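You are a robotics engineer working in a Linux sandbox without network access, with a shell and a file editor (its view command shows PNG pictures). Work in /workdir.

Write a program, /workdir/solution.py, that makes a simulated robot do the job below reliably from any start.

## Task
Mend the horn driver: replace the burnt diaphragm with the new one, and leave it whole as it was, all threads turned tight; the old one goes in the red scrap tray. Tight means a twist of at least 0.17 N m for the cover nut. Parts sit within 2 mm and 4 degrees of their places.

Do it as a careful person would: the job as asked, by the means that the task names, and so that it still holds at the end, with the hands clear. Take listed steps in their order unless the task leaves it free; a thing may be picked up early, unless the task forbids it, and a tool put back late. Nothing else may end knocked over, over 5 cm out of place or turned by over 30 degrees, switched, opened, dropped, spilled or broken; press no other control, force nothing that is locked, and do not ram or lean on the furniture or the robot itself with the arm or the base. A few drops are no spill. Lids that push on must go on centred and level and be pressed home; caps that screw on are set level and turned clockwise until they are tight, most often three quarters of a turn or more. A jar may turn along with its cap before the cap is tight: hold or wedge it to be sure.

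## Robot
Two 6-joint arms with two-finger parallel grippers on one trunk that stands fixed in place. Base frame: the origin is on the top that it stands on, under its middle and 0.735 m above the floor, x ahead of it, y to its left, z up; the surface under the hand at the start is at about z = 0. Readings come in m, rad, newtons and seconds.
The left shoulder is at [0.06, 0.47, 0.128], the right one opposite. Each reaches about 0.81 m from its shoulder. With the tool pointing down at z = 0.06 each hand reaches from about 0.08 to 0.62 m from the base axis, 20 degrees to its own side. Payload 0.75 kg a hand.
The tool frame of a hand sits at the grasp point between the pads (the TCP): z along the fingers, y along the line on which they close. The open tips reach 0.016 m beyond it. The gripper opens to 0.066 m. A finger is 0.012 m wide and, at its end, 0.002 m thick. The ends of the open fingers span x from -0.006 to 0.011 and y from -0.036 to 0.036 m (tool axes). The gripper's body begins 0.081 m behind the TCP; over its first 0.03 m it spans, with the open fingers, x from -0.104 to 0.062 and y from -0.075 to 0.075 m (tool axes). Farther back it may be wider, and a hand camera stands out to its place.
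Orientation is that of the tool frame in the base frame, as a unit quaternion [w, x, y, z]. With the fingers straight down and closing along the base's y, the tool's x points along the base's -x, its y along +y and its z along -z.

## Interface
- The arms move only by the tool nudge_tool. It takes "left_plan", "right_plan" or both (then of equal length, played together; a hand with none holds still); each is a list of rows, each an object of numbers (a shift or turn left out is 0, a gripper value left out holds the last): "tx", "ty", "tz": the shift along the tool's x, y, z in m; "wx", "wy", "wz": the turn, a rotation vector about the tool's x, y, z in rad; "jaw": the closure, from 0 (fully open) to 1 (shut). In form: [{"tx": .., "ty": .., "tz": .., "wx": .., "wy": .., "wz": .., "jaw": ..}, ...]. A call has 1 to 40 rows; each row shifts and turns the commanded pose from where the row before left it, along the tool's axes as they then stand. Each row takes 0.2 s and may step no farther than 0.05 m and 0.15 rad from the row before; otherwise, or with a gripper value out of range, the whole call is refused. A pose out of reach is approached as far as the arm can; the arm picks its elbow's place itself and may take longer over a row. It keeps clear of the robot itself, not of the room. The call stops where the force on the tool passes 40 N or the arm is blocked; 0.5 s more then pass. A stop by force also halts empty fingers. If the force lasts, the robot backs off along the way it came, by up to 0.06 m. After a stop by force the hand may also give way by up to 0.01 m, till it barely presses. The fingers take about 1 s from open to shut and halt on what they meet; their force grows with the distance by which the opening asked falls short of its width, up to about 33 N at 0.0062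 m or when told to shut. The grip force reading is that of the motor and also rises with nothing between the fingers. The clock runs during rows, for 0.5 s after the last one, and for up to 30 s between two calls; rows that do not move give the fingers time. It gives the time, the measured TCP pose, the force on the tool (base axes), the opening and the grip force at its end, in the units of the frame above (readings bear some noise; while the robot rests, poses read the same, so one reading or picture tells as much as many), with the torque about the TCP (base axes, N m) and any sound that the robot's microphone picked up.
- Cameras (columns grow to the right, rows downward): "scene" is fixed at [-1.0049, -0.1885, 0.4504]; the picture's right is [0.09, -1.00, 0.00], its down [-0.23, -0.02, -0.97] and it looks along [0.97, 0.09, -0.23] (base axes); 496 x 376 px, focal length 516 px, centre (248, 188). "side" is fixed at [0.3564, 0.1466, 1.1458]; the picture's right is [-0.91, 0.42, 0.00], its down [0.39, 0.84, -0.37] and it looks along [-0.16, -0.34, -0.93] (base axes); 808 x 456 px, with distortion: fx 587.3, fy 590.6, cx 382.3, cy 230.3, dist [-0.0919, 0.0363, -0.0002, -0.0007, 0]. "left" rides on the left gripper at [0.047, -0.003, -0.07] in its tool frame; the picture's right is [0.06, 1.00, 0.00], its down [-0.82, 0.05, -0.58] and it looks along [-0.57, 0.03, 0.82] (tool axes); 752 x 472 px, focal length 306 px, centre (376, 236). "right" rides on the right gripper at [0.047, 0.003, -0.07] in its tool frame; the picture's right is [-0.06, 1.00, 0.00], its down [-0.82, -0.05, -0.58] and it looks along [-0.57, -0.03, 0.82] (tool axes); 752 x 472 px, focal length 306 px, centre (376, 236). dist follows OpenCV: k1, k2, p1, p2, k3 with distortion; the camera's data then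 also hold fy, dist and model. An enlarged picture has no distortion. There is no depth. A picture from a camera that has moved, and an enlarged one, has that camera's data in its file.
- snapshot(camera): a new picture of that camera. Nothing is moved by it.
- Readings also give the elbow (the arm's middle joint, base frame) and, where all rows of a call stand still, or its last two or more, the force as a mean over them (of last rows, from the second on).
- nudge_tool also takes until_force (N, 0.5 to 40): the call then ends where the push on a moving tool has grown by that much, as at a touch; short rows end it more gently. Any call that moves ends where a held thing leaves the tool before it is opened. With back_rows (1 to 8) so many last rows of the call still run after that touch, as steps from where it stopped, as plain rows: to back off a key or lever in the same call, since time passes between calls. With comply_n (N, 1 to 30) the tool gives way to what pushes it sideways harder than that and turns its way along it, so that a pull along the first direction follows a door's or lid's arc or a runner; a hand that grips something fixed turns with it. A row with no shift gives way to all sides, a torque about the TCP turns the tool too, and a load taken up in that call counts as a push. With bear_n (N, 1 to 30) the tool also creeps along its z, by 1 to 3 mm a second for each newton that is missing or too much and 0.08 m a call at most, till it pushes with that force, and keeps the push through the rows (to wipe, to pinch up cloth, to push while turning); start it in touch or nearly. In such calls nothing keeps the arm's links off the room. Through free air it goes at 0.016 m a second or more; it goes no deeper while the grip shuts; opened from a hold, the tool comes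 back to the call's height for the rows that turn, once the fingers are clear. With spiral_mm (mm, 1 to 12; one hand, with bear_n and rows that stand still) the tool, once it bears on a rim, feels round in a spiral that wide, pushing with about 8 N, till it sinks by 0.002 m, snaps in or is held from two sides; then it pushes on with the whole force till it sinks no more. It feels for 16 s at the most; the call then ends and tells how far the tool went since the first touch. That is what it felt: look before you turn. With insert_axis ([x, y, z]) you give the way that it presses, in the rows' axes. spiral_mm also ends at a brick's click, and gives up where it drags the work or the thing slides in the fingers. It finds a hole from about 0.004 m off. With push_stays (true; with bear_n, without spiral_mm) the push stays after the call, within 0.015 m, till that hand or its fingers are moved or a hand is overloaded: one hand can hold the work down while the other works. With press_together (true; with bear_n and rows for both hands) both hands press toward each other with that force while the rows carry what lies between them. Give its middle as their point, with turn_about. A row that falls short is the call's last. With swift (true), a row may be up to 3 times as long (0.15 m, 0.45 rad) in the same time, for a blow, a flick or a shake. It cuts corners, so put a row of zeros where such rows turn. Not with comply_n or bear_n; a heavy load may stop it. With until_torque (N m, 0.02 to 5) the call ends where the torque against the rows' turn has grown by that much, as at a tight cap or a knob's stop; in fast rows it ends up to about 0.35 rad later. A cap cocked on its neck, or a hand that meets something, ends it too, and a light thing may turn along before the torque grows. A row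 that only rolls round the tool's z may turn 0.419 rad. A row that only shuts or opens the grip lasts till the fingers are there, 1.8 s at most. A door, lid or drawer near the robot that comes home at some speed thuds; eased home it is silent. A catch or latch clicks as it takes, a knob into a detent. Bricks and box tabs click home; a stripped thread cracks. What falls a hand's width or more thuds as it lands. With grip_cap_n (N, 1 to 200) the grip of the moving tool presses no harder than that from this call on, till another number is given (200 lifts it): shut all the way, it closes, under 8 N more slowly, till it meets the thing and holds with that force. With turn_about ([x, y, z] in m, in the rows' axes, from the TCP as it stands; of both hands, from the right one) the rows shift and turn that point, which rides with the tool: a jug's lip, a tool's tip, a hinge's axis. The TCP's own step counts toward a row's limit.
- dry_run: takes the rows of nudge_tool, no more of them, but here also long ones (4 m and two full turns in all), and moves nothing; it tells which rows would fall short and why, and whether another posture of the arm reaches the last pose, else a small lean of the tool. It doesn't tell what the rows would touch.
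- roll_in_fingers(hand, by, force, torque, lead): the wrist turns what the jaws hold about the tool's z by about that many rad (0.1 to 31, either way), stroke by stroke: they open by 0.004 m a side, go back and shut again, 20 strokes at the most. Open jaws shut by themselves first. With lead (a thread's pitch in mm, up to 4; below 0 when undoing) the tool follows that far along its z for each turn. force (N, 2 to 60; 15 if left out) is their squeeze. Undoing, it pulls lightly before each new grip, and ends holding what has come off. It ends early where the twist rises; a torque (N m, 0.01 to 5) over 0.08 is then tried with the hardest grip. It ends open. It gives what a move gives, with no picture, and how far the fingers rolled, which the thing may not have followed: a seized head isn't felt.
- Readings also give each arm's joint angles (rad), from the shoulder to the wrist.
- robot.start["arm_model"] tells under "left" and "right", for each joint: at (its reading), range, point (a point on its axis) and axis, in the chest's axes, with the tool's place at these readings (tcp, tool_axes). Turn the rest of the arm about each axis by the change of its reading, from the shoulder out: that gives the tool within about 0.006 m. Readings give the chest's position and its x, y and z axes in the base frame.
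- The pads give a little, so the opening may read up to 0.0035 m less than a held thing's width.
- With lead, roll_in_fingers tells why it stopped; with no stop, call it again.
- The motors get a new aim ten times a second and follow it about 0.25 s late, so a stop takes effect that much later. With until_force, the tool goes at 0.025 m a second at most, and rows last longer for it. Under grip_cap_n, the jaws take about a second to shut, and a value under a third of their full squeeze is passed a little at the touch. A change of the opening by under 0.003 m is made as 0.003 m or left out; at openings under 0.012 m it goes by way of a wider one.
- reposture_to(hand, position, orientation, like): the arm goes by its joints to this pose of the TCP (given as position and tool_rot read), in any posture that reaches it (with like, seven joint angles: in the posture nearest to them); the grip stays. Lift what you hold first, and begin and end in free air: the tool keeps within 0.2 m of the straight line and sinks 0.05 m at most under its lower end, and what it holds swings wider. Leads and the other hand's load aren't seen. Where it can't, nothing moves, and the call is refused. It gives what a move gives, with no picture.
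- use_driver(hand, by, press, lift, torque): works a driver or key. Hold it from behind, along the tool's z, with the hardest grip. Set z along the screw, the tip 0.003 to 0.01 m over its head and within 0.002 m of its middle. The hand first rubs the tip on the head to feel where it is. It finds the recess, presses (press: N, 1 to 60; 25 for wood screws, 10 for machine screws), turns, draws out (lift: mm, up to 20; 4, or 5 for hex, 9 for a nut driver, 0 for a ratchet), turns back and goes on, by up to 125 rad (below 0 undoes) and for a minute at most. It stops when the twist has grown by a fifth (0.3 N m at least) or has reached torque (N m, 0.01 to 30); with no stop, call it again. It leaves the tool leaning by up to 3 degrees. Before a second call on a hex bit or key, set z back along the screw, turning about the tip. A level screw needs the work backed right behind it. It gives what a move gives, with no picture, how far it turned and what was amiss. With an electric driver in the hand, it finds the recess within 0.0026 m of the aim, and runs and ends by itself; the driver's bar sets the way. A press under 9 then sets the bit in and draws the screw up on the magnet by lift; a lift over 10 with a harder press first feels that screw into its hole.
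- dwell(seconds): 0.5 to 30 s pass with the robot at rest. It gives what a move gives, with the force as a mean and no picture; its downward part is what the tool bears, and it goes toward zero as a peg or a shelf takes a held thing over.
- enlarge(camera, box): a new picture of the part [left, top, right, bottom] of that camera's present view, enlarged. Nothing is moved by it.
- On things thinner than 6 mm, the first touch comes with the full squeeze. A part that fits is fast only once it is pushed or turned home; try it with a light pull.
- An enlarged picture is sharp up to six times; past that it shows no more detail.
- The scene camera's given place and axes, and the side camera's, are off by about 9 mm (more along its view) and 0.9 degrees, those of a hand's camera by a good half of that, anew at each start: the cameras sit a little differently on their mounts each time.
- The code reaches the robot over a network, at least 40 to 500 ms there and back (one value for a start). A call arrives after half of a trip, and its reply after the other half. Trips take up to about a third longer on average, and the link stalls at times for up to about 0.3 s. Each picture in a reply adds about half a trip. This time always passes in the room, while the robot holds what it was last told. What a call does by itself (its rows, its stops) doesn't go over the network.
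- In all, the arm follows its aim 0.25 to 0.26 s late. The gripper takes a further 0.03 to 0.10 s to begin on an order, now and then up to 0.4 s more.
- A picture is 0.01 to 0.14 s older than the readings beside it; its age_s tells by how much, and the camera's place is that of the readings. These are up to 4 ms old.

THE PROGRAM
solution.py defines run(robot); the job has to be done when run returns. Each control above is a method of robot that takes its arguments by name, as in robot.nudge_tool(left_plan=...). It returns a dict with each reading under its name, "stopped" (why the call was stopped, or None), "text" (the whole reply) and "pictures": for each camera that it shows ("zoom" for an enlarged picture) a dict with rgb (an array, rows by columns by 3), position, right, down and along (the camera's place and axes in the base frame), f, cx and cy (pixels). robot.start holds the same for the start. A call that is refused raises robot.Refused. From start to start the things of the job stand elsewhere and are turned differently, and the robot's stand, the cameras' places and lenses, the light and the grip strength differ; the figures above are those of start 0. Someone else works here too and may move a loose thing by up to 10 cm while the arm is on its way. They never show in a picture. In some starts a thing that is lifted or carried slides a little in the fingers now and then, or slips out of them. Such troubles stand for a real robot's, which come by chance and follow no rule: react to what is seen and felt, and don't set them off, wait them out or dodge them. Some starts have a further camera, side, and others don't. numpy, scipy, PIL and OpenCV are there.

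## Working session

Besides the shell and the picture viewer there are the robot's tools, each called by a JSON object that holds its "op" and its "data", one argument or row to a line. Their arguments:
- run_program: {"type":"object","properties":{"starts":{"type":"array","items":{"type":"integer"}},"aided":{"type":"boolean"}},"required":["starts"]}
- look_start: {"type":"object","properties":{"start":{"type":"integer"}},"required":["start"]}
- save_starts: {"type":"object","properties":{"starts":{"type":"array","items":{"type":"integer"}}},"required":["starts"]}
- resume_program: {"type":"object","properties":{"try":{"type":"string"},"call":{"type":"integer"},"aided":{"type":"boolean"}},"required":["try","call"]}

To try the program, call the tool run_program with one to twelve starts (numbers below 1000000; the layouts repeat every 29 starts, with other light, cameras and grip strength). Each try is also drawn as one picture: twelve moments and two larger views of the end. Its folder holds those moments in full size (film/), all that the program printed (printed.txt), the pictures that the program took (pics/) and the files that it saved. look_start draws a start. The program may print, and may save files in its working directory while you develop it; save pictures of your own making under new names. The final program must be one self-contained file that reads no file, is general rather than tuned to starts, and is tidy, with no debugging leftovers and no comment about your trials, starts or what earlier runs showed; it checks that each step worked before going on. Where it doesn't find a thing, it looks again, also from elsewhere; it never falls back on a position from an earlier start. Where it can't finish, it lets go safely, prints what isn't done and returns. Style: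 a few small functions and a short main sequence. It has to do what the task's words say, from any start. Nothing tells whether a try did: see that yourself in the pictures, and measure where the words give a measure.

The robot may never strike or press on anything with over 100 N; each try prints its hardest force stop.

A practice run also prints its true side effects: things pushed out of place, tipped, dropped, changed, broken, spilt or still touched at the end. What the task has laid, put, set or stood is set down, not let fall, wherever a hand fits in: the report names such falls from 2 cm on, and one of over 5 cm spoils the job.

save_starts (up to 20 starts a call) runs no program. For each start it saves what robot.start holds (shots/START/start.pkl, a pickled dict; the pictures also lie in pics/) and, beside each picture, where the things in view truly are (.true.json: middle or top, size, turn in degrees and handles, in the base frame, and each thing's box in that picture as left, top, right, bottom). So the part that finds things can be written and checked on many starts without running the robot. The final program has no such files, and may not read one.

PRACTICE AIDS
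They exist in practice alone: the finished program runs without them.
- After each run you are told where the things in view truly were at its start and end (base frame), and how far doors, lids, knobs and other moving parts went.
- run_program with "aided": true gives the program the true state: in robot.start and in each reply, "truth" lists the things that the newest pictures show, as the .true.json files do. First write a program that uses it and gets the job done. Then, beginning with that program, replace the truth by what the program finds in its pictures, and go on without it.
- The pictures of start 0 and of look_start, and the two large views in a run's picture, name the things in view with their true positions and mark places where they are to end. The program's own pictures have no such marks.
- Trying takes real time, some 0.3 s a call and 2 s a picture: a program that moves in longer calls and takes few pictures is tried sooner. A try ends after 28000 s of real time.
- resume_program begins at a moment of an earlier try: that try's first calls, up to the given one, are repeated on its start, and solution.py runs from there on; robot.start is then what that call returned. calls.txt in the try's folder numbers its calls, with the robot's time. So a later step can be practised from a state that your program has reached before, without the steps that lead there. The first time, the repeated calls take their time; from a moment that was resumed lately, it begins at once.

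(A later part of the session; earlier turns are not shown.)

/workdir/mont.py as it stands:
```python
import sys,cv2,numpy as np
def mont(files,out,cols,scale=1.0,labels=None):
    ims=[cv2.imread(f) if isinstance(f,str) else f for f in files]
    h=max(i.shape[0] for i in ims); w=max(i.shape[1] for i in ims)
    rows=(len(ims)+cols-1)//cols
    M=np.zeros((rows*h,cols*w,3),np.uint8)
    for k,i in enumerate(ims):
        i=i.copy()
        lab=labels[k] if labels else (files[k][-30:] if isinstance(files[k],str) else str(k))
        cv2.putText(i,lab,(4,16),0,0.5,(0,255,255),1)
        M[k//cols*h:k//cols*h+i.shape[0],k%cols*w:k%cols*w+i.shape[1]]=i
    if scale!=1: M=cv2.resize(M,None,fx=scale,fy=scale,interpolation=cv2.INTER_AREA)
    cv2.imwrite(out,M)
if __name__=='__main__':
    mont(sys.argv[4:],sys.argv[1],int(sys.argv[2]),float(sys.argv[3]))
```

View /workdir/v/a.png

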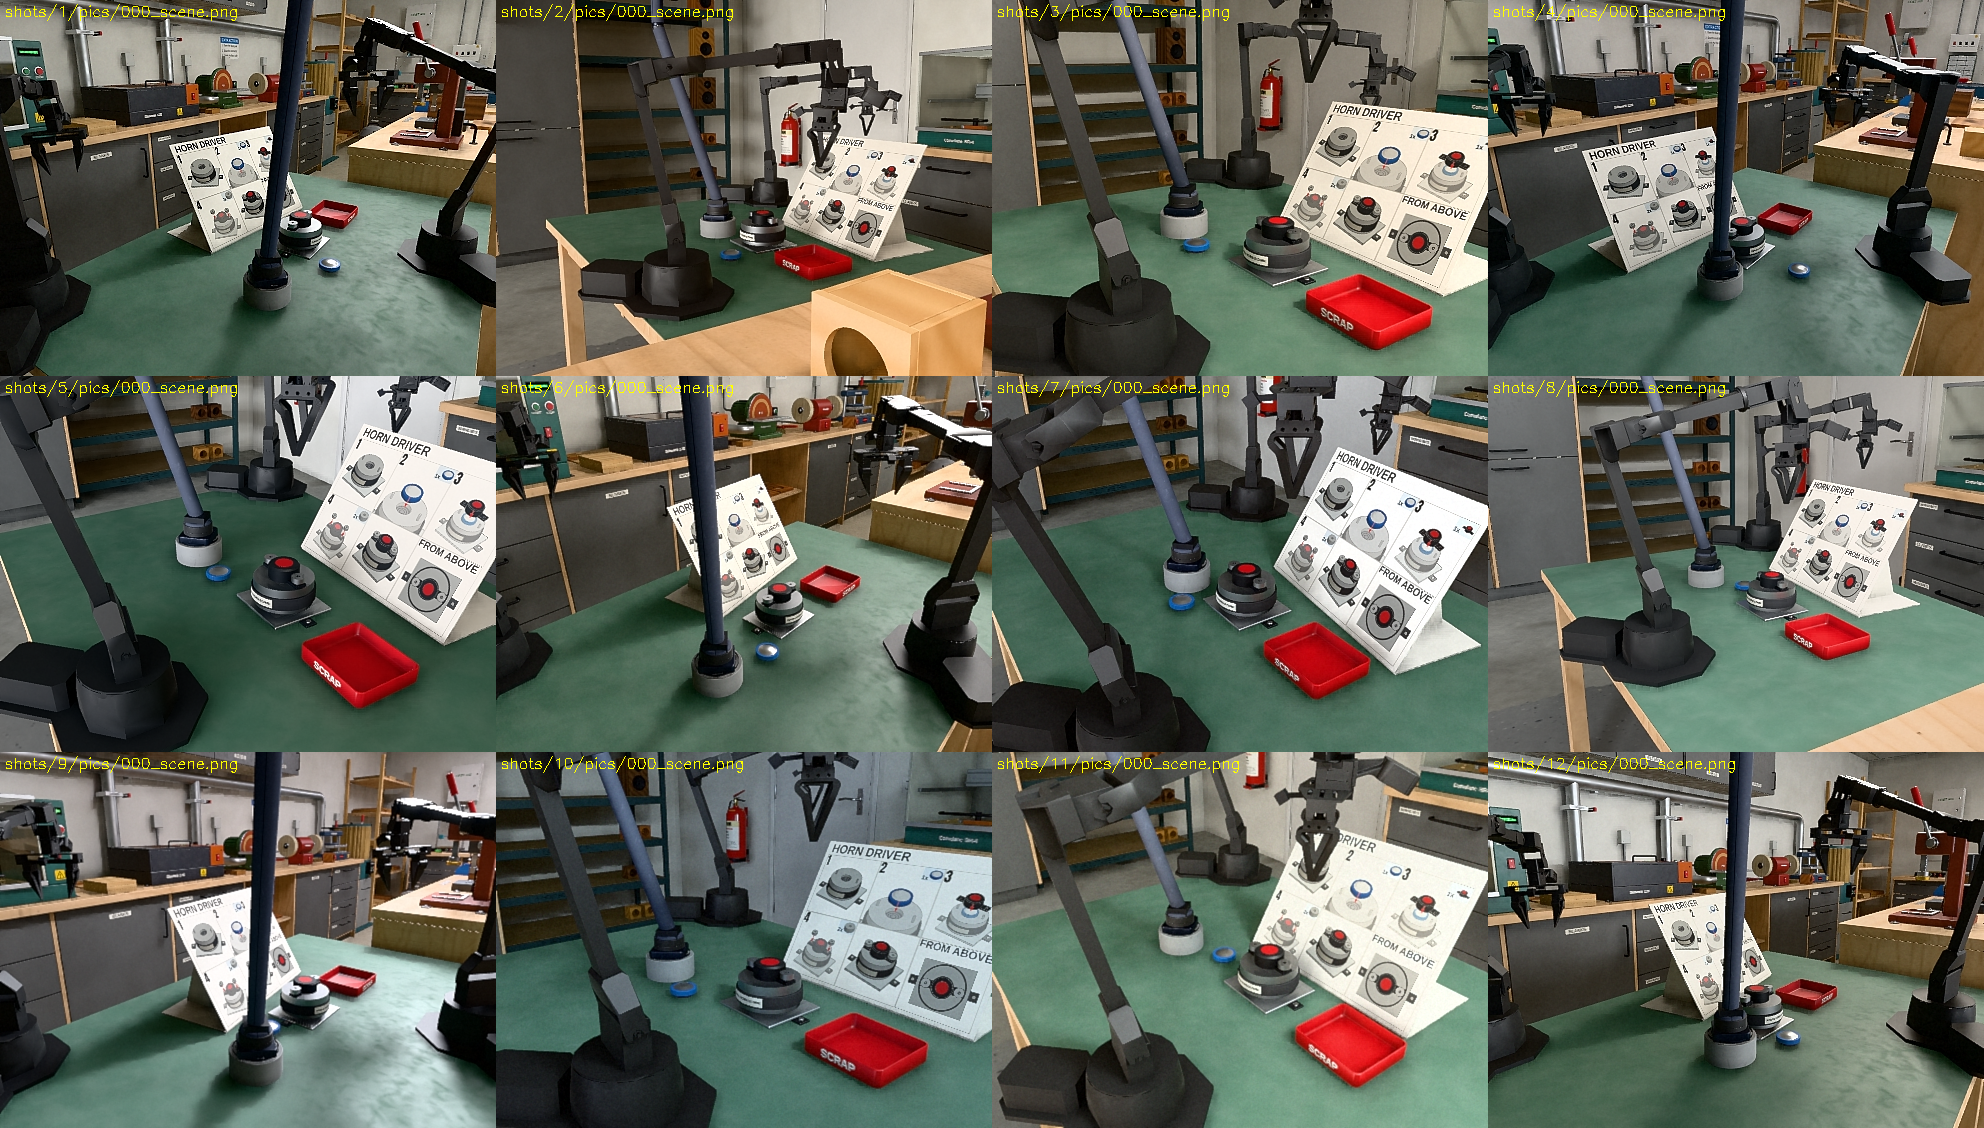

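View /workdir/v/b.png

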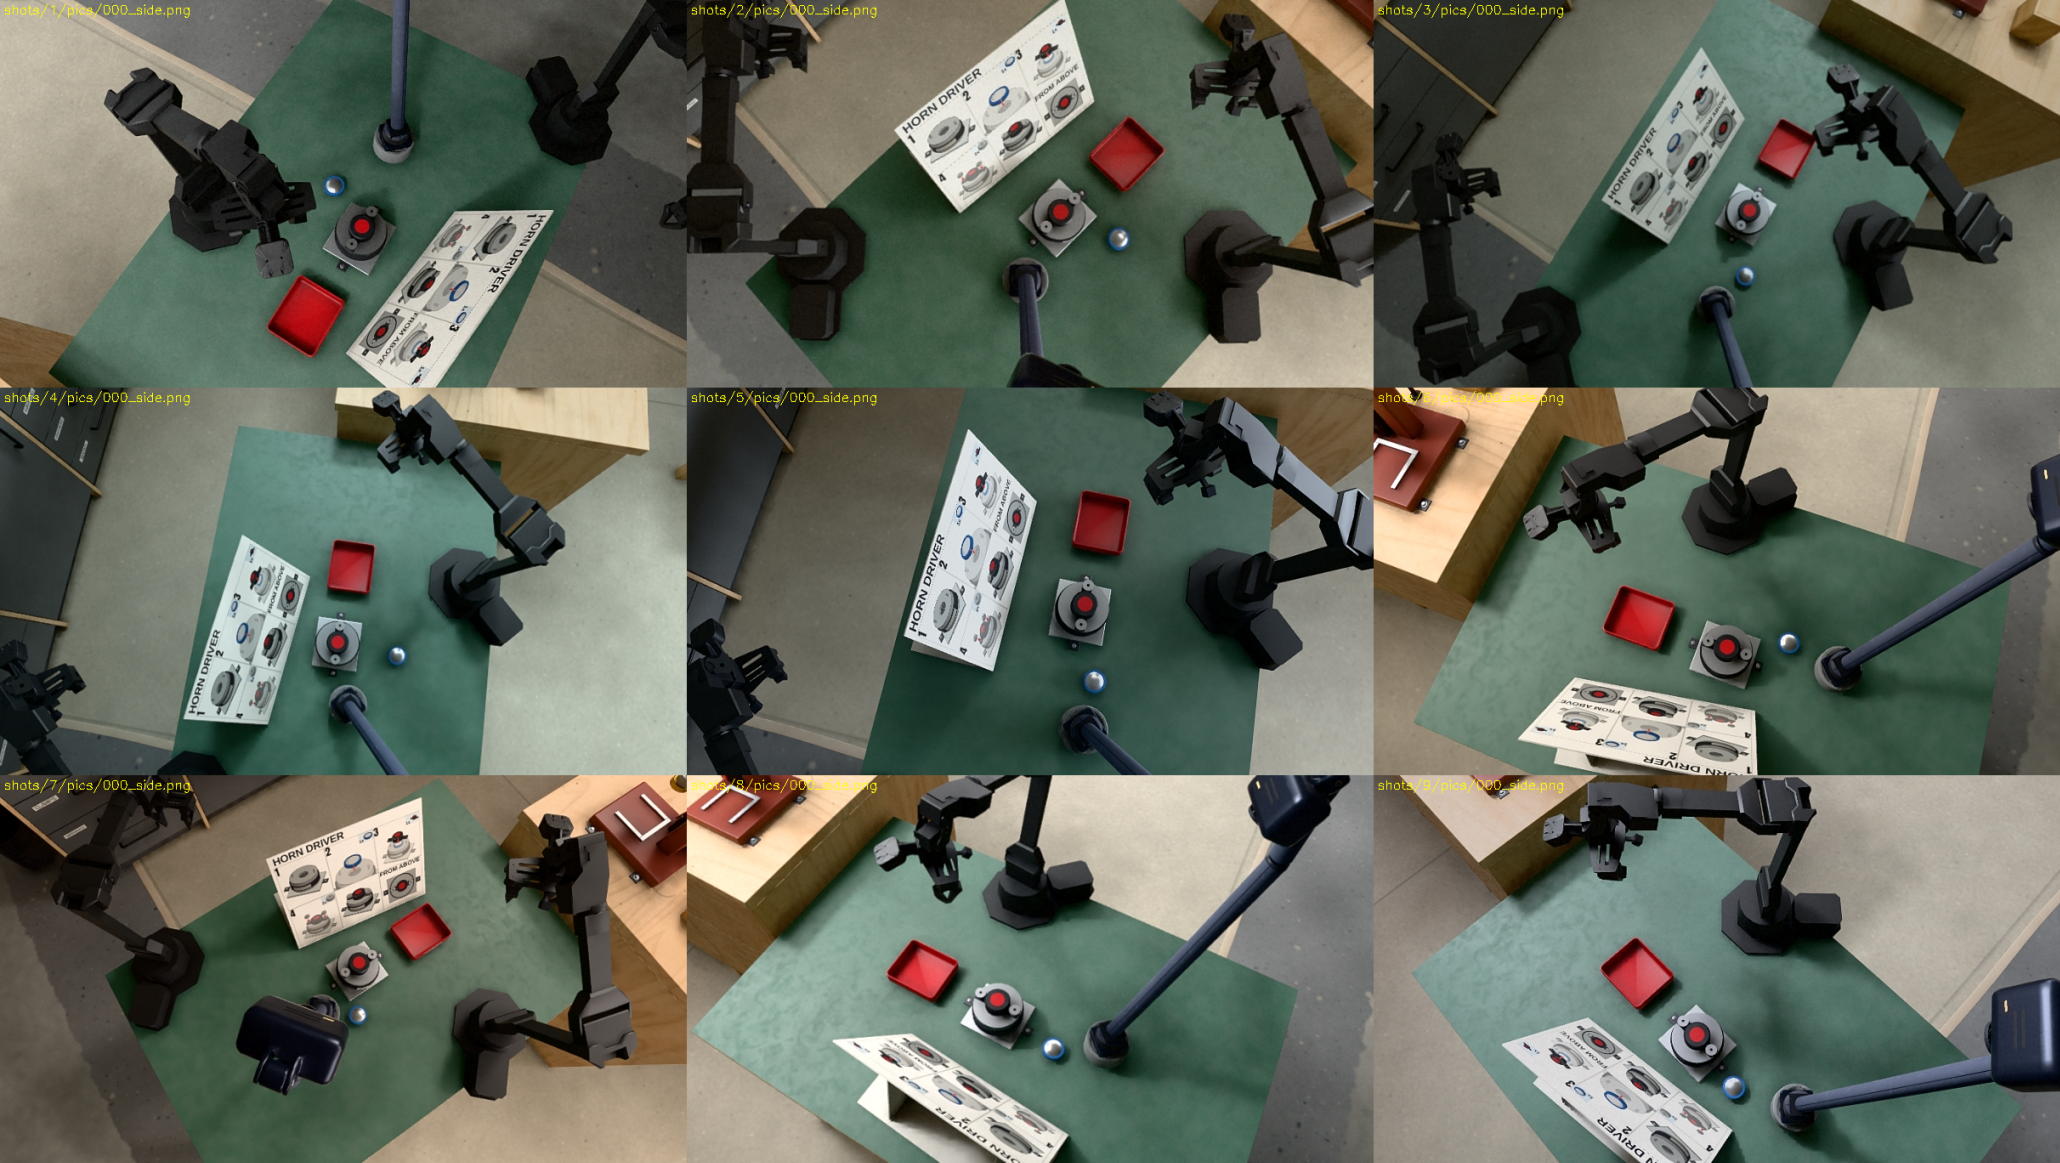

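View /workdir/v/c.png

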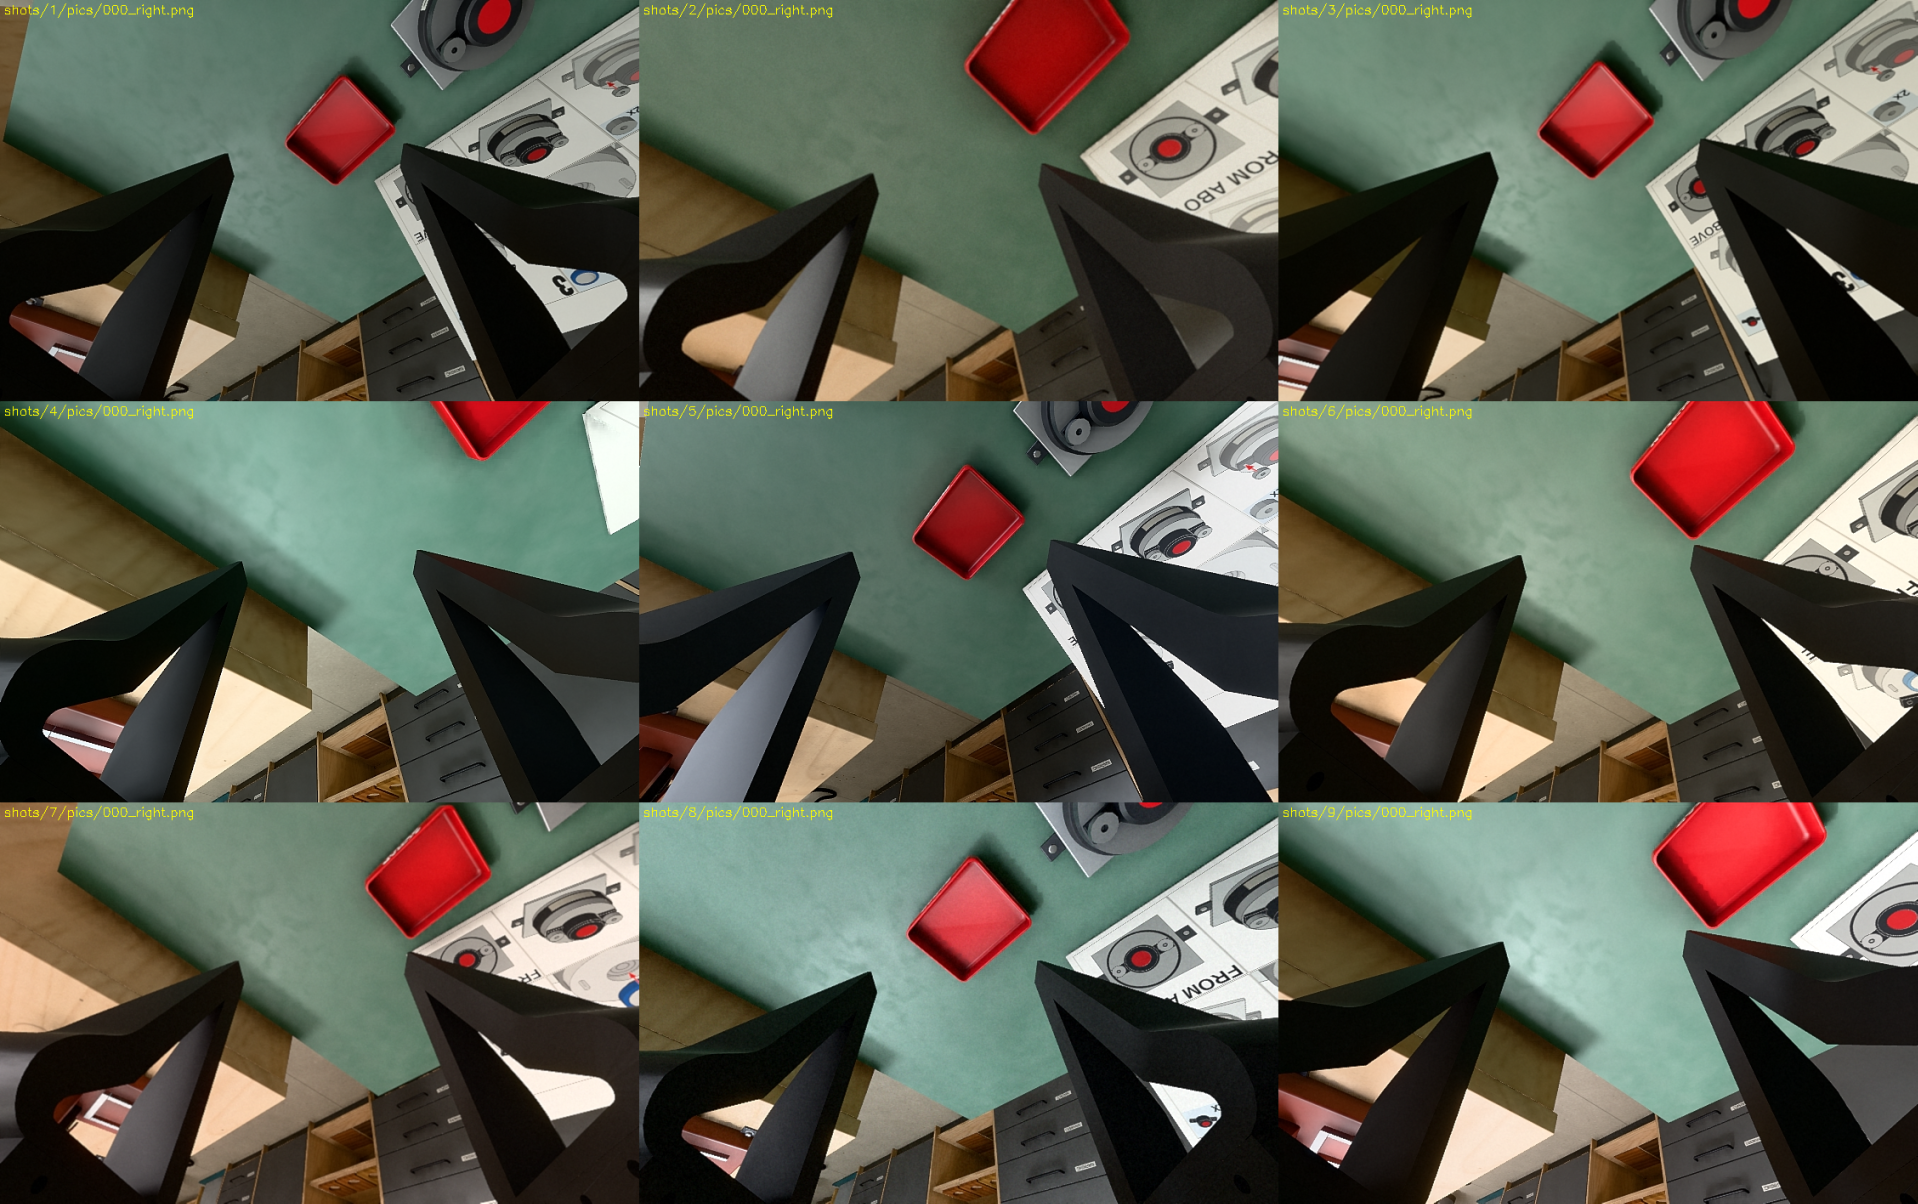

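```bash
cd /workdir; cat > solution.py <<'E'
import numpy as np, cv2
def run(robot):
    print(robot.start.get('truth'))
    print([m for m in dir(robot) if not m.startswith('_')])
    for cam,box in [('scene',[290,30,496,280]),('scene',[310,70,410,150]),('scene',[370,70,470,150]),('scene',[410,90,496,180]),('scene',[300,130,400,210]),('scene',[400,160,496,250]),('scene',[230,170,340,260]),('scene',[190,180,245,215]),('side',[430,210,530,310])]:
        r=robot.enlarge(camera=cam,box=box)
        p=r['pictures']['zoom']
        print(cam,box,p['rgb'].shape,{k:v for k,v in p.items() if k!='rgb'})
    print(r['text'])
E
python3 -c "
import pickle,numpy as np
from scipy.spatial.transform import Rotation as R
np.set_printoptions(precision=4,suppress=True)
for s in range(29):
    st=pickle.load(open(f'shots/{s}/start.pkl','rb'))
    q=st['right_tool_rot']; Rt=R.from_quat(q[1:]+q[:1]).as_matrix()
    p=st['pictures']['right']
    print(s,Rt.T@(p['position']-st['right_position']),Rt.T@p['along'],Rt.T@p['right'],p['f'],p['cx'],p.get('dist'), st['chest position'], st['right_elbow'])
"
```

```text
0 [ 0.0481  0.0025 -0.0708] [-0.5734 -0.0361  0.8185] [-0.0625  0.9981  0.0001] 306.5 376.0 None [-0.0001, -0.0001, 0.128] [0.0589, -0.4701, 0.4342]
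1 [ 0.0474  0.002  -0.0711] [-0.573  -0.0347  0.8188] [-0.059   0.9982  0.0009] 306.5 376.0 None [0.0002, -0.0, 0.1279] [0.035, -0.4868, 0.4319]
2 [ 0.0466  0.0023 -0.0712] [-0.5729 -0.0352  0.8188] [-0.0611  0.9981  0.    ] 306.5 376.0 None [-0.0, -0.0001, 0.128] [0.057, -0.4711, 0.4339]
3 [ 0.0479  0.0037 -0.071 ] [-0.572  -0.034   0.8195] [-0.059   0.9982  0.0002] 306.5 376.0 None [0.0001, 0.0001, 0.1279] [0.053, -0.475, 0.434]
4 [ 0.0475  0.0018 -0.0711] [-0.5739 -0.0343  0.8182] [-0.0603  0.9982 -0.0005] 306.5 376.0 None [0.0001, -0.0003, 0.1281] [0.09, -0.4669, 0.4319]
5 [ 0.0464  0.0029 -0.0711] [-0.5751 -0.0333  0.8174] [-0.0589  0.9982 -0.0008] 306.5 376.0 None [-0.0001, 0.0001, 0.1279] [0.0492, -0.478, 0.4338]
6 [ 0.0463  0.0022 -0.071 ] [-0.5748 -0.0353  0.8175] [-0.0601  0.9983  0.001 ] 306.5 376.0 None [-0.0001, 0.0, 0.1279] [0.077, -0.4669, 0.433]
7 [ 0.048   0.0031 -0.0712] [-0.5729 -0.033   0.819 ] [-0.0589  0.9983 -0.001 ] 306.5 376.0 None [0.0002, -0.0, 0.128] [0.018, -0.49, 0.4299]
8 [ 0.0469  0.0019 -0.0708] [-0.573  -0.0342  0.8187] [-0.0612  0.9982 -0.0012] 306.5 376.0 None [0.0001, -0.0001, 0.1279] [0.0439, -0.4821, 0.4331]
9 [ 0.0475  0.0019 -0.071 ] [-0.5739 -0.0337  0.8181] [-0.0595  0.9982 -0.0004] 306.5 376.0 None [-0.0001, -0.0, 0.1281] [0.0869, -0.4679, 0.433]
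10 [ 0.0465  0.0024 -0.0711] [-0.5753 -0.0348  0.8172] [-0.06    0.9982  0.0004] 306.5 376.0 None [0.0, 0.0001, 0.1279] [0.052, -0.4749, 0.4341]
11 [ 0.0482  0.0023 -0.0711] [-0.5727 -0.033   0.8191] [-0.0589  0.9982 -0.001 ] 306.5 376.0 None [0.0, -0.0, 0.1281] [0.0601, -0.4701, 0.434]
12 [ 0.0466  0.0035 -0.0708] [-0.5736 -0.0374  0.8183] [-0.0611  0.9981  0.0027] 306.5 376.0 None [-0.0001, 0.0, 0.128] [0.0629, -0.4679, 0.4342]
13 [ 0.0468  0.0039 -0.0714] [-0.5733 -0.0357  0.8185] [-0.0595  0.9983  0.0018] 306.5 376.0 None [0.0002, 0.0001, 0.1281] [-0.0021, -0.5019, 0.4261]
14 [ 0.0475  0.0039 -0.0709] [-0.5728 -0.0342  0.819 ] [-0.0599  0.9982 -0.0001] 306.5 376.0 None [0.0002, -0.0, 0.128] [-0.016, -0.488, 0.4241]
15 [ 0.048   0.0021 -0.0709] [-0.5747 -0.0326  0.8178] [-0.0579  0.9983 -0.0008] 306.5 376.0 None [0.0001, -0.0, 0.128] [0.0302, -0.473, 0.432]
16 [ 0.0469  0.002  -0.0711] [-0.5733 -0.0344  0.8187] [-0.0594  0.9982  0.0002] 306.5 376.0 None [-0.0001, 0.0001, 0.1279] [0.0279, -0.4859, 0.4321]
17 [ 0.0481  0.0023 -0.0705] [-0.573  -0.0343  0.8188] [-0.0596  0.9982  0.    ] 306.5 376.0 None [0.0001, -0.0001, 0.1281] [0.034, -0.4771, 0.433]
18 [ 0.048   0.0035 -0.0712] [-0.5744 -0.0357  0.8178] [-0.0608  0.9981  0.0009] 306.5 376.0 None [-0.0001, -0.0001, 0.1278] [0.0089, -0.4801, 0.4301]
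19 [ 0.0476  0.0039 -0.0711] [-0.5737 -0.0339  0.8183] [-0.0589  0.9982 -0.0001] 306.5 376.0 None [-0.0, 0.0001, 0.128] [0.0471, -0.48, 0.4329]
20 [ 0.047   0.004  -0.0711] [-0.5732 -0.0357  0.8186] [-0.0617  0.9981  0.0002] 306.5 376.0 None [0.0001, -0.0, 0.128] [0.0621, -0.468, 0.4339]
21 [ 0.0468  0.0025 -0.0713] [-0.5757 -0.0345  0.8169] [-0.0596  0.9982  0.0001] 306.5 376.0 None [-0.0, 0.0, 0.128] [0.048, -0.476, 0.4339]
22 [ 0.0481  0.0029 -0.0709] [-0.5739 -0.035   0.8181] [-0.0587  0.9982  0.0015] 306.5 376.0 None [0.0, 0.0, 0.128] [0.0528, -0.4729, 0.4339]
23 [ 0.0483  0.0031 -0.0711] [-0.5729 -0.0348  0.8188] [-0.0601  0.9982  0.0005] 306.5 376.0 None [0.0, -0.0001, 0.1281] [0.0648, -0.4691, 0.434]
24 [ 0.0474  0.002  -0.0708] [-0.5742 -0.0352  0.818 ] [-0.0605  0.9982  0.0006] 306.5 376.0 None [0.0002, 0.0, 0.1281] [0.005, -0.4941, 0.4281]
25 [ 0.0465  0.0025 -0.0708] [-0.5733 -0.0347  0.8186] [-0.0607  0.9982 -0.0002] 306.5 376.0 None [0.0001, 0.0001, 0.1281] [-0.005, -0.481, 0.4271]
26 [ 0.0464  0.0031 -0.0708] [-0.5744 -0.0343  0.8178] [-0.0607  0.9982 -0.0008] 306.5 376.0 None [0.0001, 0.0, 0.128] [0.0621, -0.468, 0.434]
27 [ 0.0479  0.0031 -0.0702] [-0.5728 -0.0354  0.8189] [-0.0618  0.998  -0.0001] 306.5 376.0 None [0.0001, -0.0001, 0.1279] [0.0359, -0.4699, 0.433]
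28 [ 0.0483  0.003  -0.0708] [-0.5749 -0.0358  0.8174] [-0.0609  0.9982  0.0008] 306.5 376.0 None [0.0, -0.0, 0.128] [0.0361, -0.469, 0.4332]
```

{"op": "run_program", "data": {
  "starts": [5],
  "aided": true
}}

```text
start 5: the program ran to its end; ended at 3 s after 9 calls; force stops 0; side effects: none; picture: runs/003_start5/film.png
truly, at the start (base frame, m): new diaphragm middle [0.069, -0.08, 0.011], turned 102.0 degrees; back cover middle [0.216, -0.145, 0.073], turned -45.0 degrees; cover nut middle [0.185, -0.114, 0.072], turned -45.0 degrees; cover nut middle [0.247, -0.176, 0.072], turned -45.0 degrees; red scrap tray top [0.364, -0.308, 0.004], turned -45.0 degrees; red scrap tray middle [0.364, -0.308, 0.015], turned -45.0 degrees; leaflet middle [0.424, 0.007, 0.133], turned -47.0 degrees
truly, at the end (base frame, m): new diaphragm middle [0.069, -0.08, 0.011], turned 102.0 degrees; back cover middle [0.216, -0.145, 0.073], turned -45.0 degrees; cover nut middle [0.185, -0.114, 0.072], turned -45.0 degrees; cover nut middle [0.247, -0.176, 0.072], turned -45.0 degrees; red scrap tray top [0.364, -0.308, 0.004], turned -45.0 degrees; red scrap tray middle [0.364, -0.308, 0.015], turned -45.0 degrees; leaflet middle [0.424, 0.007, 0.133], turned -47.0 degrees
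(376, 496, 3) {'position': array([ 0.3623, -0.9565,  0.5056]), 'right': array([0.9695, 0.245 , 0.    ]), 'down': array([ 0.1111, -0.4397, -0.8913]), 'along': array([-0.2183,  0.8641, -0.4535]), 'f': 776.9, 'cx': 123.0, 'cy': 237.6, 'age_s': 0.116}
scene [310, 70, 410, 150] (376, 496, 3) {'position': array([ 0.3623, -0.9565,  0.5056]), 'right': array([0.9695, 0.245 , 0.    ]), 'down': array([ 0.1111, -0.4397, -0.8913]), 'along': array([-0.2183,  0.8641, -0.4535]), 'f': 2427.7, 'cx': -278.4, 'cy': 554.6, 'age_s': 0.091}
scene [370, 70, 470, 150] (376, 496, 3) {'position': array([ 0.3623, -0.9565,  0.5056]), 'right': array([0.9695, 0.245 , 0.    ]), 'down': array([ 0.1111, -0.4397, -0.8913]), 'along': array([-0.2183,  0.8641, -0.4535]), 'f': 2427.7, 'cx': -560.4, 'cy': 554.6, 'age_s': 0.086}
scene [410, 90, 496, 180] (376, 496, 3) {'position': array([ 0.3623, -0.9565,  0.5056]), 'right': array([0.9695, 0.245 , 0.    ]), 'down': array([ 0.1111, -0.4397, -0.8913]), 'along': array([-0.2183,  0.8641, -0.4535]), 'f': 2157.9, 'cx': -540.1, 'cy': 409.4, 'age_s': 0.081}
scene [300, 130, 400, 210] (376, 496, 3) {'position': array([ 0.3623, -0.9565,  0.5056]), 'right': array([0.9695, 0.245 , 0.    ]), 'down': array([ 0.1111, -0.4397, -0.8913]), 'along': array([-0.2183,  0.8641, -0.4535]), 'f': 2427.7, 'cx': -231.4, 'cy': 272.6, 'age_s': 0.113}
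scene [400, 160, 496, 250] (376, 496, 3) {'position': array([ 0.3623, -0.9565,  0.5056]), 'right': array([0.9695, 0.245 , 0.    ]), 'down': array([ 0.1111, -0.4397, -0.8913]), 'along': array([-0.2183,  0.8641, -0.4535]), 'f': 2157.9, 'cx': -540.1, 'cy': 117.0, 'age_s': 0.099}
scene [230, 170, 340, 260] (376, 496, 3) {'position': array([ 0.3623, -0.9565,  0.5056]), 'right': array([0.9695, 0.245 , 0.    ]), 'down': array([ 0.1111, -0.4397, -0.8913]), 'along': array([-0.2183,  0.8641, -0.4535]), 'f': 2157.9, 'cx': 93.4, 'cy': 75.2, 'age_s': 0.084}
scene [190, 180, 245, 215] (376, 496, 3) {'position': array([ 0.3623, -0.9565,  0.5056]), 'right': array([0.9695, 0.245 , 0.    ]), 'down': array([ 0.1111, -0.4397, -0.8913]), 'along': array([-0.2183,  0.8641, -0.4535]), 'f': 4658.1, 'cx': 523.1, 'cy': 102.3, 'age_s': 0.059}
side [430, 210, 530, 310] (455, 808, 3) {'position': array([0.1029, 0.1088, 1.1257]), 'right': array([-0.5408, -0.8412,  0.    ]), 'down': array([-0.8113,  0.5216, -0.2639]), 'along': array([ 0.222 , -0.1427, -0.9645]), 'f': 2667.9, 'cx': -42.7, 'cy': 92.2, 'age_s': 0.116}
4.54 times; it has an f, cx and cy of its own
```

```bash
cd /workdir; ls -R runs | head -60; cat runs/003_start5/printed.txt | head -c 2500; cat runs/003_start5/calls.txt; python3 mont.py v/a.png 3 1 runs/003_start5/pics/00[1-9]_zoom.png
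```

```text
runs:
003_start5

runs/003_start5:
calls.txt
film
film.png
pics
printed.txt
solution.py

runs/003_start5/film:
00_0s.png
01_0s.png
02_0s.png
03_0s.png
04_0s.png
05_0s.png
06_3s.png
07_3s.png
08_3s.png
09_3s.png
10_3s.png
11_3s.png

runs/003_start5/pics:
000_left.json
000_left.png
000_right.json
000_right.png
000_scene.json
000_scene.png
000_side.json
000_side.png
001_zoom.json
001_zoom.png
002_zoom.json
002_zoom.png
003_zoom.json
003_zoom.png
004_zoom.json
004_zoom.png
005_zoom.json
005_zoom.png
006_zoom.json
006_zoom.png
007_zoom.json
007_zoom.png
008_zoom.json
008_zoom.png
009_zoom.json
009_zoom.png
[{'name': 'new diaphragm', 'centre': [0.069, -0.08, 0.011], 'size': [0.05, 0.05, 0.022], 'yaw': 102.0, 'tilt': 0, 'foot_top_z': [0.0, 0.023]}, {'name': 'back cover', 'centre': [0.216, -0.145, 0.073], 'size': [0.108, 0.058, 0.026], 'yaw': -45.0, 'tilt': 0, 'foot_top_z': [0.06, 0.086]}, {'name': 'cover nut', 'centre': [0.185, -0.114, 0.072], 'size': [0.025, 0.025, 0.013], 'yaw': -45.0, 'tilt': 0, 'foot_top_z': [0.066, 0.079]}, {'name': 'cover nut', 'centre': [0.247, -0.176, 0.072], 'size': [0.025, 0.025, 0.013], 'yaw': -45.0, 'tilt': 0, 'foot_top_z': [0.066, 0.079]}, {'name': 'red scrap tray', 'top': [0.364, -0.308, 0.004], 'size': [0.128, 0.108], 'yaw': -45.0}, {'name': 'red scrap tray', 'centre': [0.364, -0.308, 0.015], 'size': [0.14, 0.12, 0.03], 'yaw': -45.0, 'tilt': 0, 'foot_top_z': [0.0, 0.03]}, {'name': 'leaflet', 'centre': [0.424, 0.007, 0.133], 'size': [0.42, 0.193, 0.265], 'yaw': -47.0, 'tilt': 0, 'foot_top_z': [0.0, 0.265]}]
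['Refused', 'start']
scene [290, 30, 496, 280] (376, 496, 3) {'position': array([ 0.3623, -0.9565,  0.5056]), 'right': array([0.9695, 0.245 , 0.    ]), 'down': array([ 0.1111, -0.4397, -0.8913]), 'along': array([-0.2183,  0.8641, -0.4535]), 'f': 776.9, 'cx': 123.0, 'cy': 237.6, 'age_s': 0.116}
scene [310, 70, 410, 150] (376, 496, 3) {'position': array([ 0.3623, -0.9565,  0.5056]), 'right': array([0.9695, 0.245 , 0.    ]), 'down': array([ 0.1111, -0.4397, -0.8913]), 'along': array([-0.2183,  0.8641, -0.4535]), 'f': 2427.7, 'cx': -278.4, 'cy': 554.6, 'age_s': 0.091}
scene [370, 70, 470, 150] (376, 496, 3) {'position': array([ 0.3623, -0.9565,  0.5056]), 'right': array([0.9695, 0.245 , 0.    ]), 'down': array([ 0.1111, -0.4397, -0.8913]), 'along': array([-0.2183,  0.8641, -0.4535]), 'f': 2427.7, 'cx': -560.4, 'cy': 554.6, 'age_s': 0.086}
scene [410, 90, 496, 180] (376, 496, 3) {'position': array([ 0.3623, -0.9565,  0.5056]), 'right': array([0.9695, 0.245 , 0.    ]), 'down': array([ 0.1111, -0.4397, -0.8913]), 'along': array([-0.2183,  0.8641, -0.4535]), 'f': 2157.9, 'cx': -540.1, 'cy': 409.4, 'age_s': 0.081}
scene [300, 130, 400, 210] (376, 496, 3) {'position': array([ 0.3623, -0.9565,  0.5056]), 'right': array([0.9695, 0.245 , 0.    ]), 'down': array([ 0.1111, -0.4397, -0.8913]), 'along': array([-0.2183,  0.8641, -0.4535]), 'f': 2427.7, 'cx': -231.4, 'cy': 272.6, 'age_s': 0.113}
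scene [400, 160, 496, 250] (376, 496, 3) {'position': array([ 0.3623, -0.9565,  0.5056]), 'right': array([0.9695, 0.245 , 0.    ]), 'down': array([ 0.111 0.2 s enlarge
2 0.5 s enlarge
3 0.8 s enlarge
4 1.2 s enlarge
5 1.5 s enlarge
6 1.8 s enlarge
7 2.1 s enlarge
8 2.4 s enlarge
9 2.8 s enlarge
```

View /workdir/v/a.png

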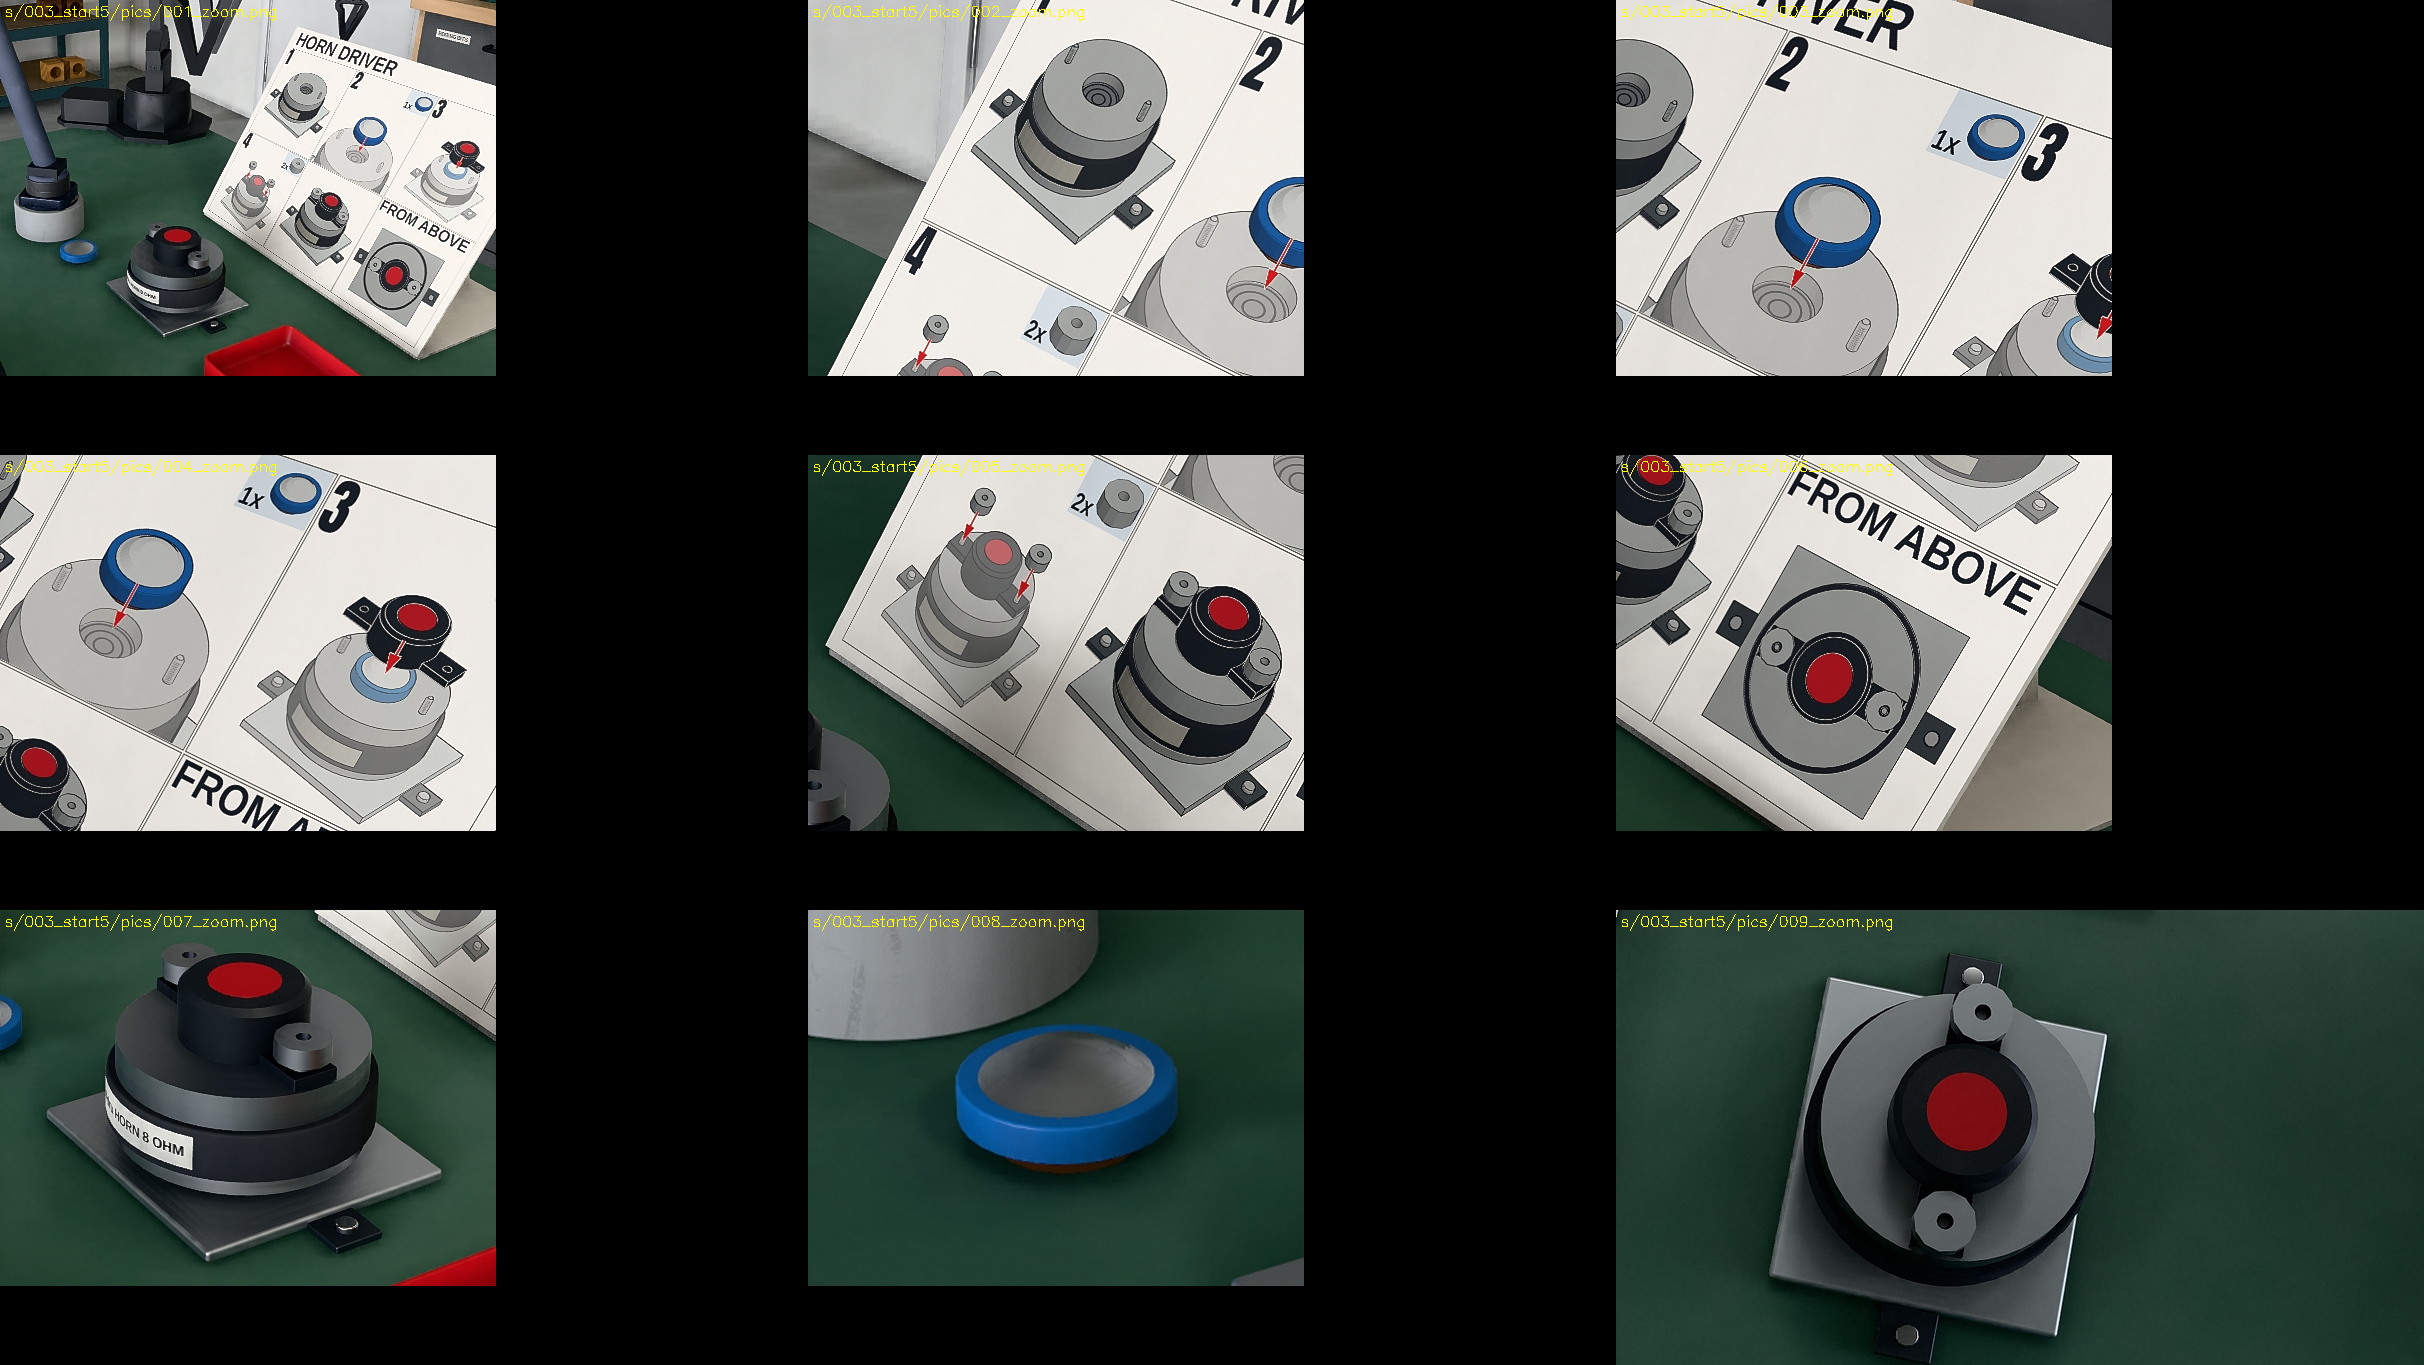

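```bash
cd /workdir; cat > devlib.py <<'E'
import numpy as np, cv2, pickle, time, os
from scipy.spatial.transform import Rotation as Rot
np.set_printoptions(precision=4,suppress=True,linewidth=170)
LOG=[]
def quat(q): return Rot.from_quat([q[1],q[2],q[3],q[0]]).as_matrix()
def down(yaw):
    "tool pointing down, its -x (the way the camera looks) along yaw"
    c,s=np.cos(yaw),np.sin(yaw)
    return np.array([[-c,-s,0],[-s,c,0],[0,0,-1.]])
def rv(R): return Rot.from_matrix(R).as_rotvec()
def ex(w): return Rot.from_rotvec(w).as_matrix()
class Dev:
    def __init__(s,robot):
        s.robot=robot; s.r=robot.start; s.p=np.array(s.r['right_position']); s.R=quat(s.r['right_tool_rot']); s.n=0
        LOG.append(('start',{},robot.start,None))
    def call(s,name,**kw):
        r=getattr(s.robot,name)(**kw); s.n+=1
        if 'right_position' in r: s.r=r
        LOG.append((name,kw,r,(s.p.copy(),s.R.copy())))
        return r
    def pose(s): return np.array(s.r['right_position']),quat(s.r['right_tool_rot'])
    def rows(s,p,R,step=0.03,turn=0.14,jaw=None,n=None):
        w=rv(s.R.T@R); d=np.array(p)-s.p
        n=n or max(1,int(np.ceil(max(np.linalg.norm(d)/step,np.linalg.norm(w)/turn))))
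        out=[]
        for i in range(n):
            t=s.R.T@d/n
            row=dict(tx=t[0],ty=t[1],tz=t[2],wx=w[0]/n,wy=w[1]/n,wz=w[2]/n)
            row={k:float(v) for k,v in row.items()}
            if jaw is not None: row['jaw']=jaw
            out.append(row); s.R=s.R@ex(w/n)
        s.p=np.array(p,float)
        return out
    def go(s,p,R,step=0.03,jaw=None,n=None,quiet=False,**kw):
        r=s.call('nudge_tool',right_plan=s.rows(p,R,step,jaw=jaw,n=n),**kw)
        if not quiet: s.show()
        return r
    def show(s,tag=''):
        p,R=s.pose(); r=s.r
        print(s.n,tag,'t',r['time_s'],'cmd',s.p,'err mm',(p-s.p)*1e3,'deg',np.degrees(rv(R@s.R.T)).round(2),'F',r['right_ft_force'],'T',r['right_ft_torque'],'gap',r['right_finger_gap'],r['right_finger_force'],r['stopped'])
    def save(s): pickle.dump(LOG,open('log.pkl','wb'))
E
cat > body.py <<'E'
def run(robot):
    d=Dev(robot)
    print(os.getcwd(), os.path.exists('/workdir/devlib.py'))
    C=np.array([0.216,-0.145,0.]); u=np.array([1,-1,0])/2**.5
    R=down(np.radians(-45))
    r=d.go(C-0.03*u+[0,0,0.22],R)
    print(r['text'],list(r['pictures']))
    d.call('snapshot',camera='right')
    for k in range(2): d.go(d.p,R)
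    d.go(C-0.044*u+[0,0,0.15],R)
    d.call('snapshot',camera='right')
    d.go(C-0.044*u+[0,0,0.115],R)
    d.call('snapshot',camera='right')
    d.call('enlarge',camera='scene',box=[215,110,335,230])
    d.go(d.p,R,jaw=0.5)
    d.call('snapshot',camera='right')
    d.go(d.p,R,jaw=1.0)
    d.call('snapshot',camera='right')
    d.call('enlarge',camera='scene',box=[215,110,335,230])
    p0=d.p.copy()
    for ax in range(3):
        for k in [1,2,3,4,5,6,7,8,7,6,5,4,3,2,1,0]:
            d.go(p0+np.eye(3)[ax]*0.001*k,R)
            print('      q',d.r['right_joint angles'])
    print(d.call('dry_run',right_plan=[dict(tz=-0.05)])['text'])
    d.save()
E
cat devlib.py body.py > solution.py
```

```text
(no output)
```

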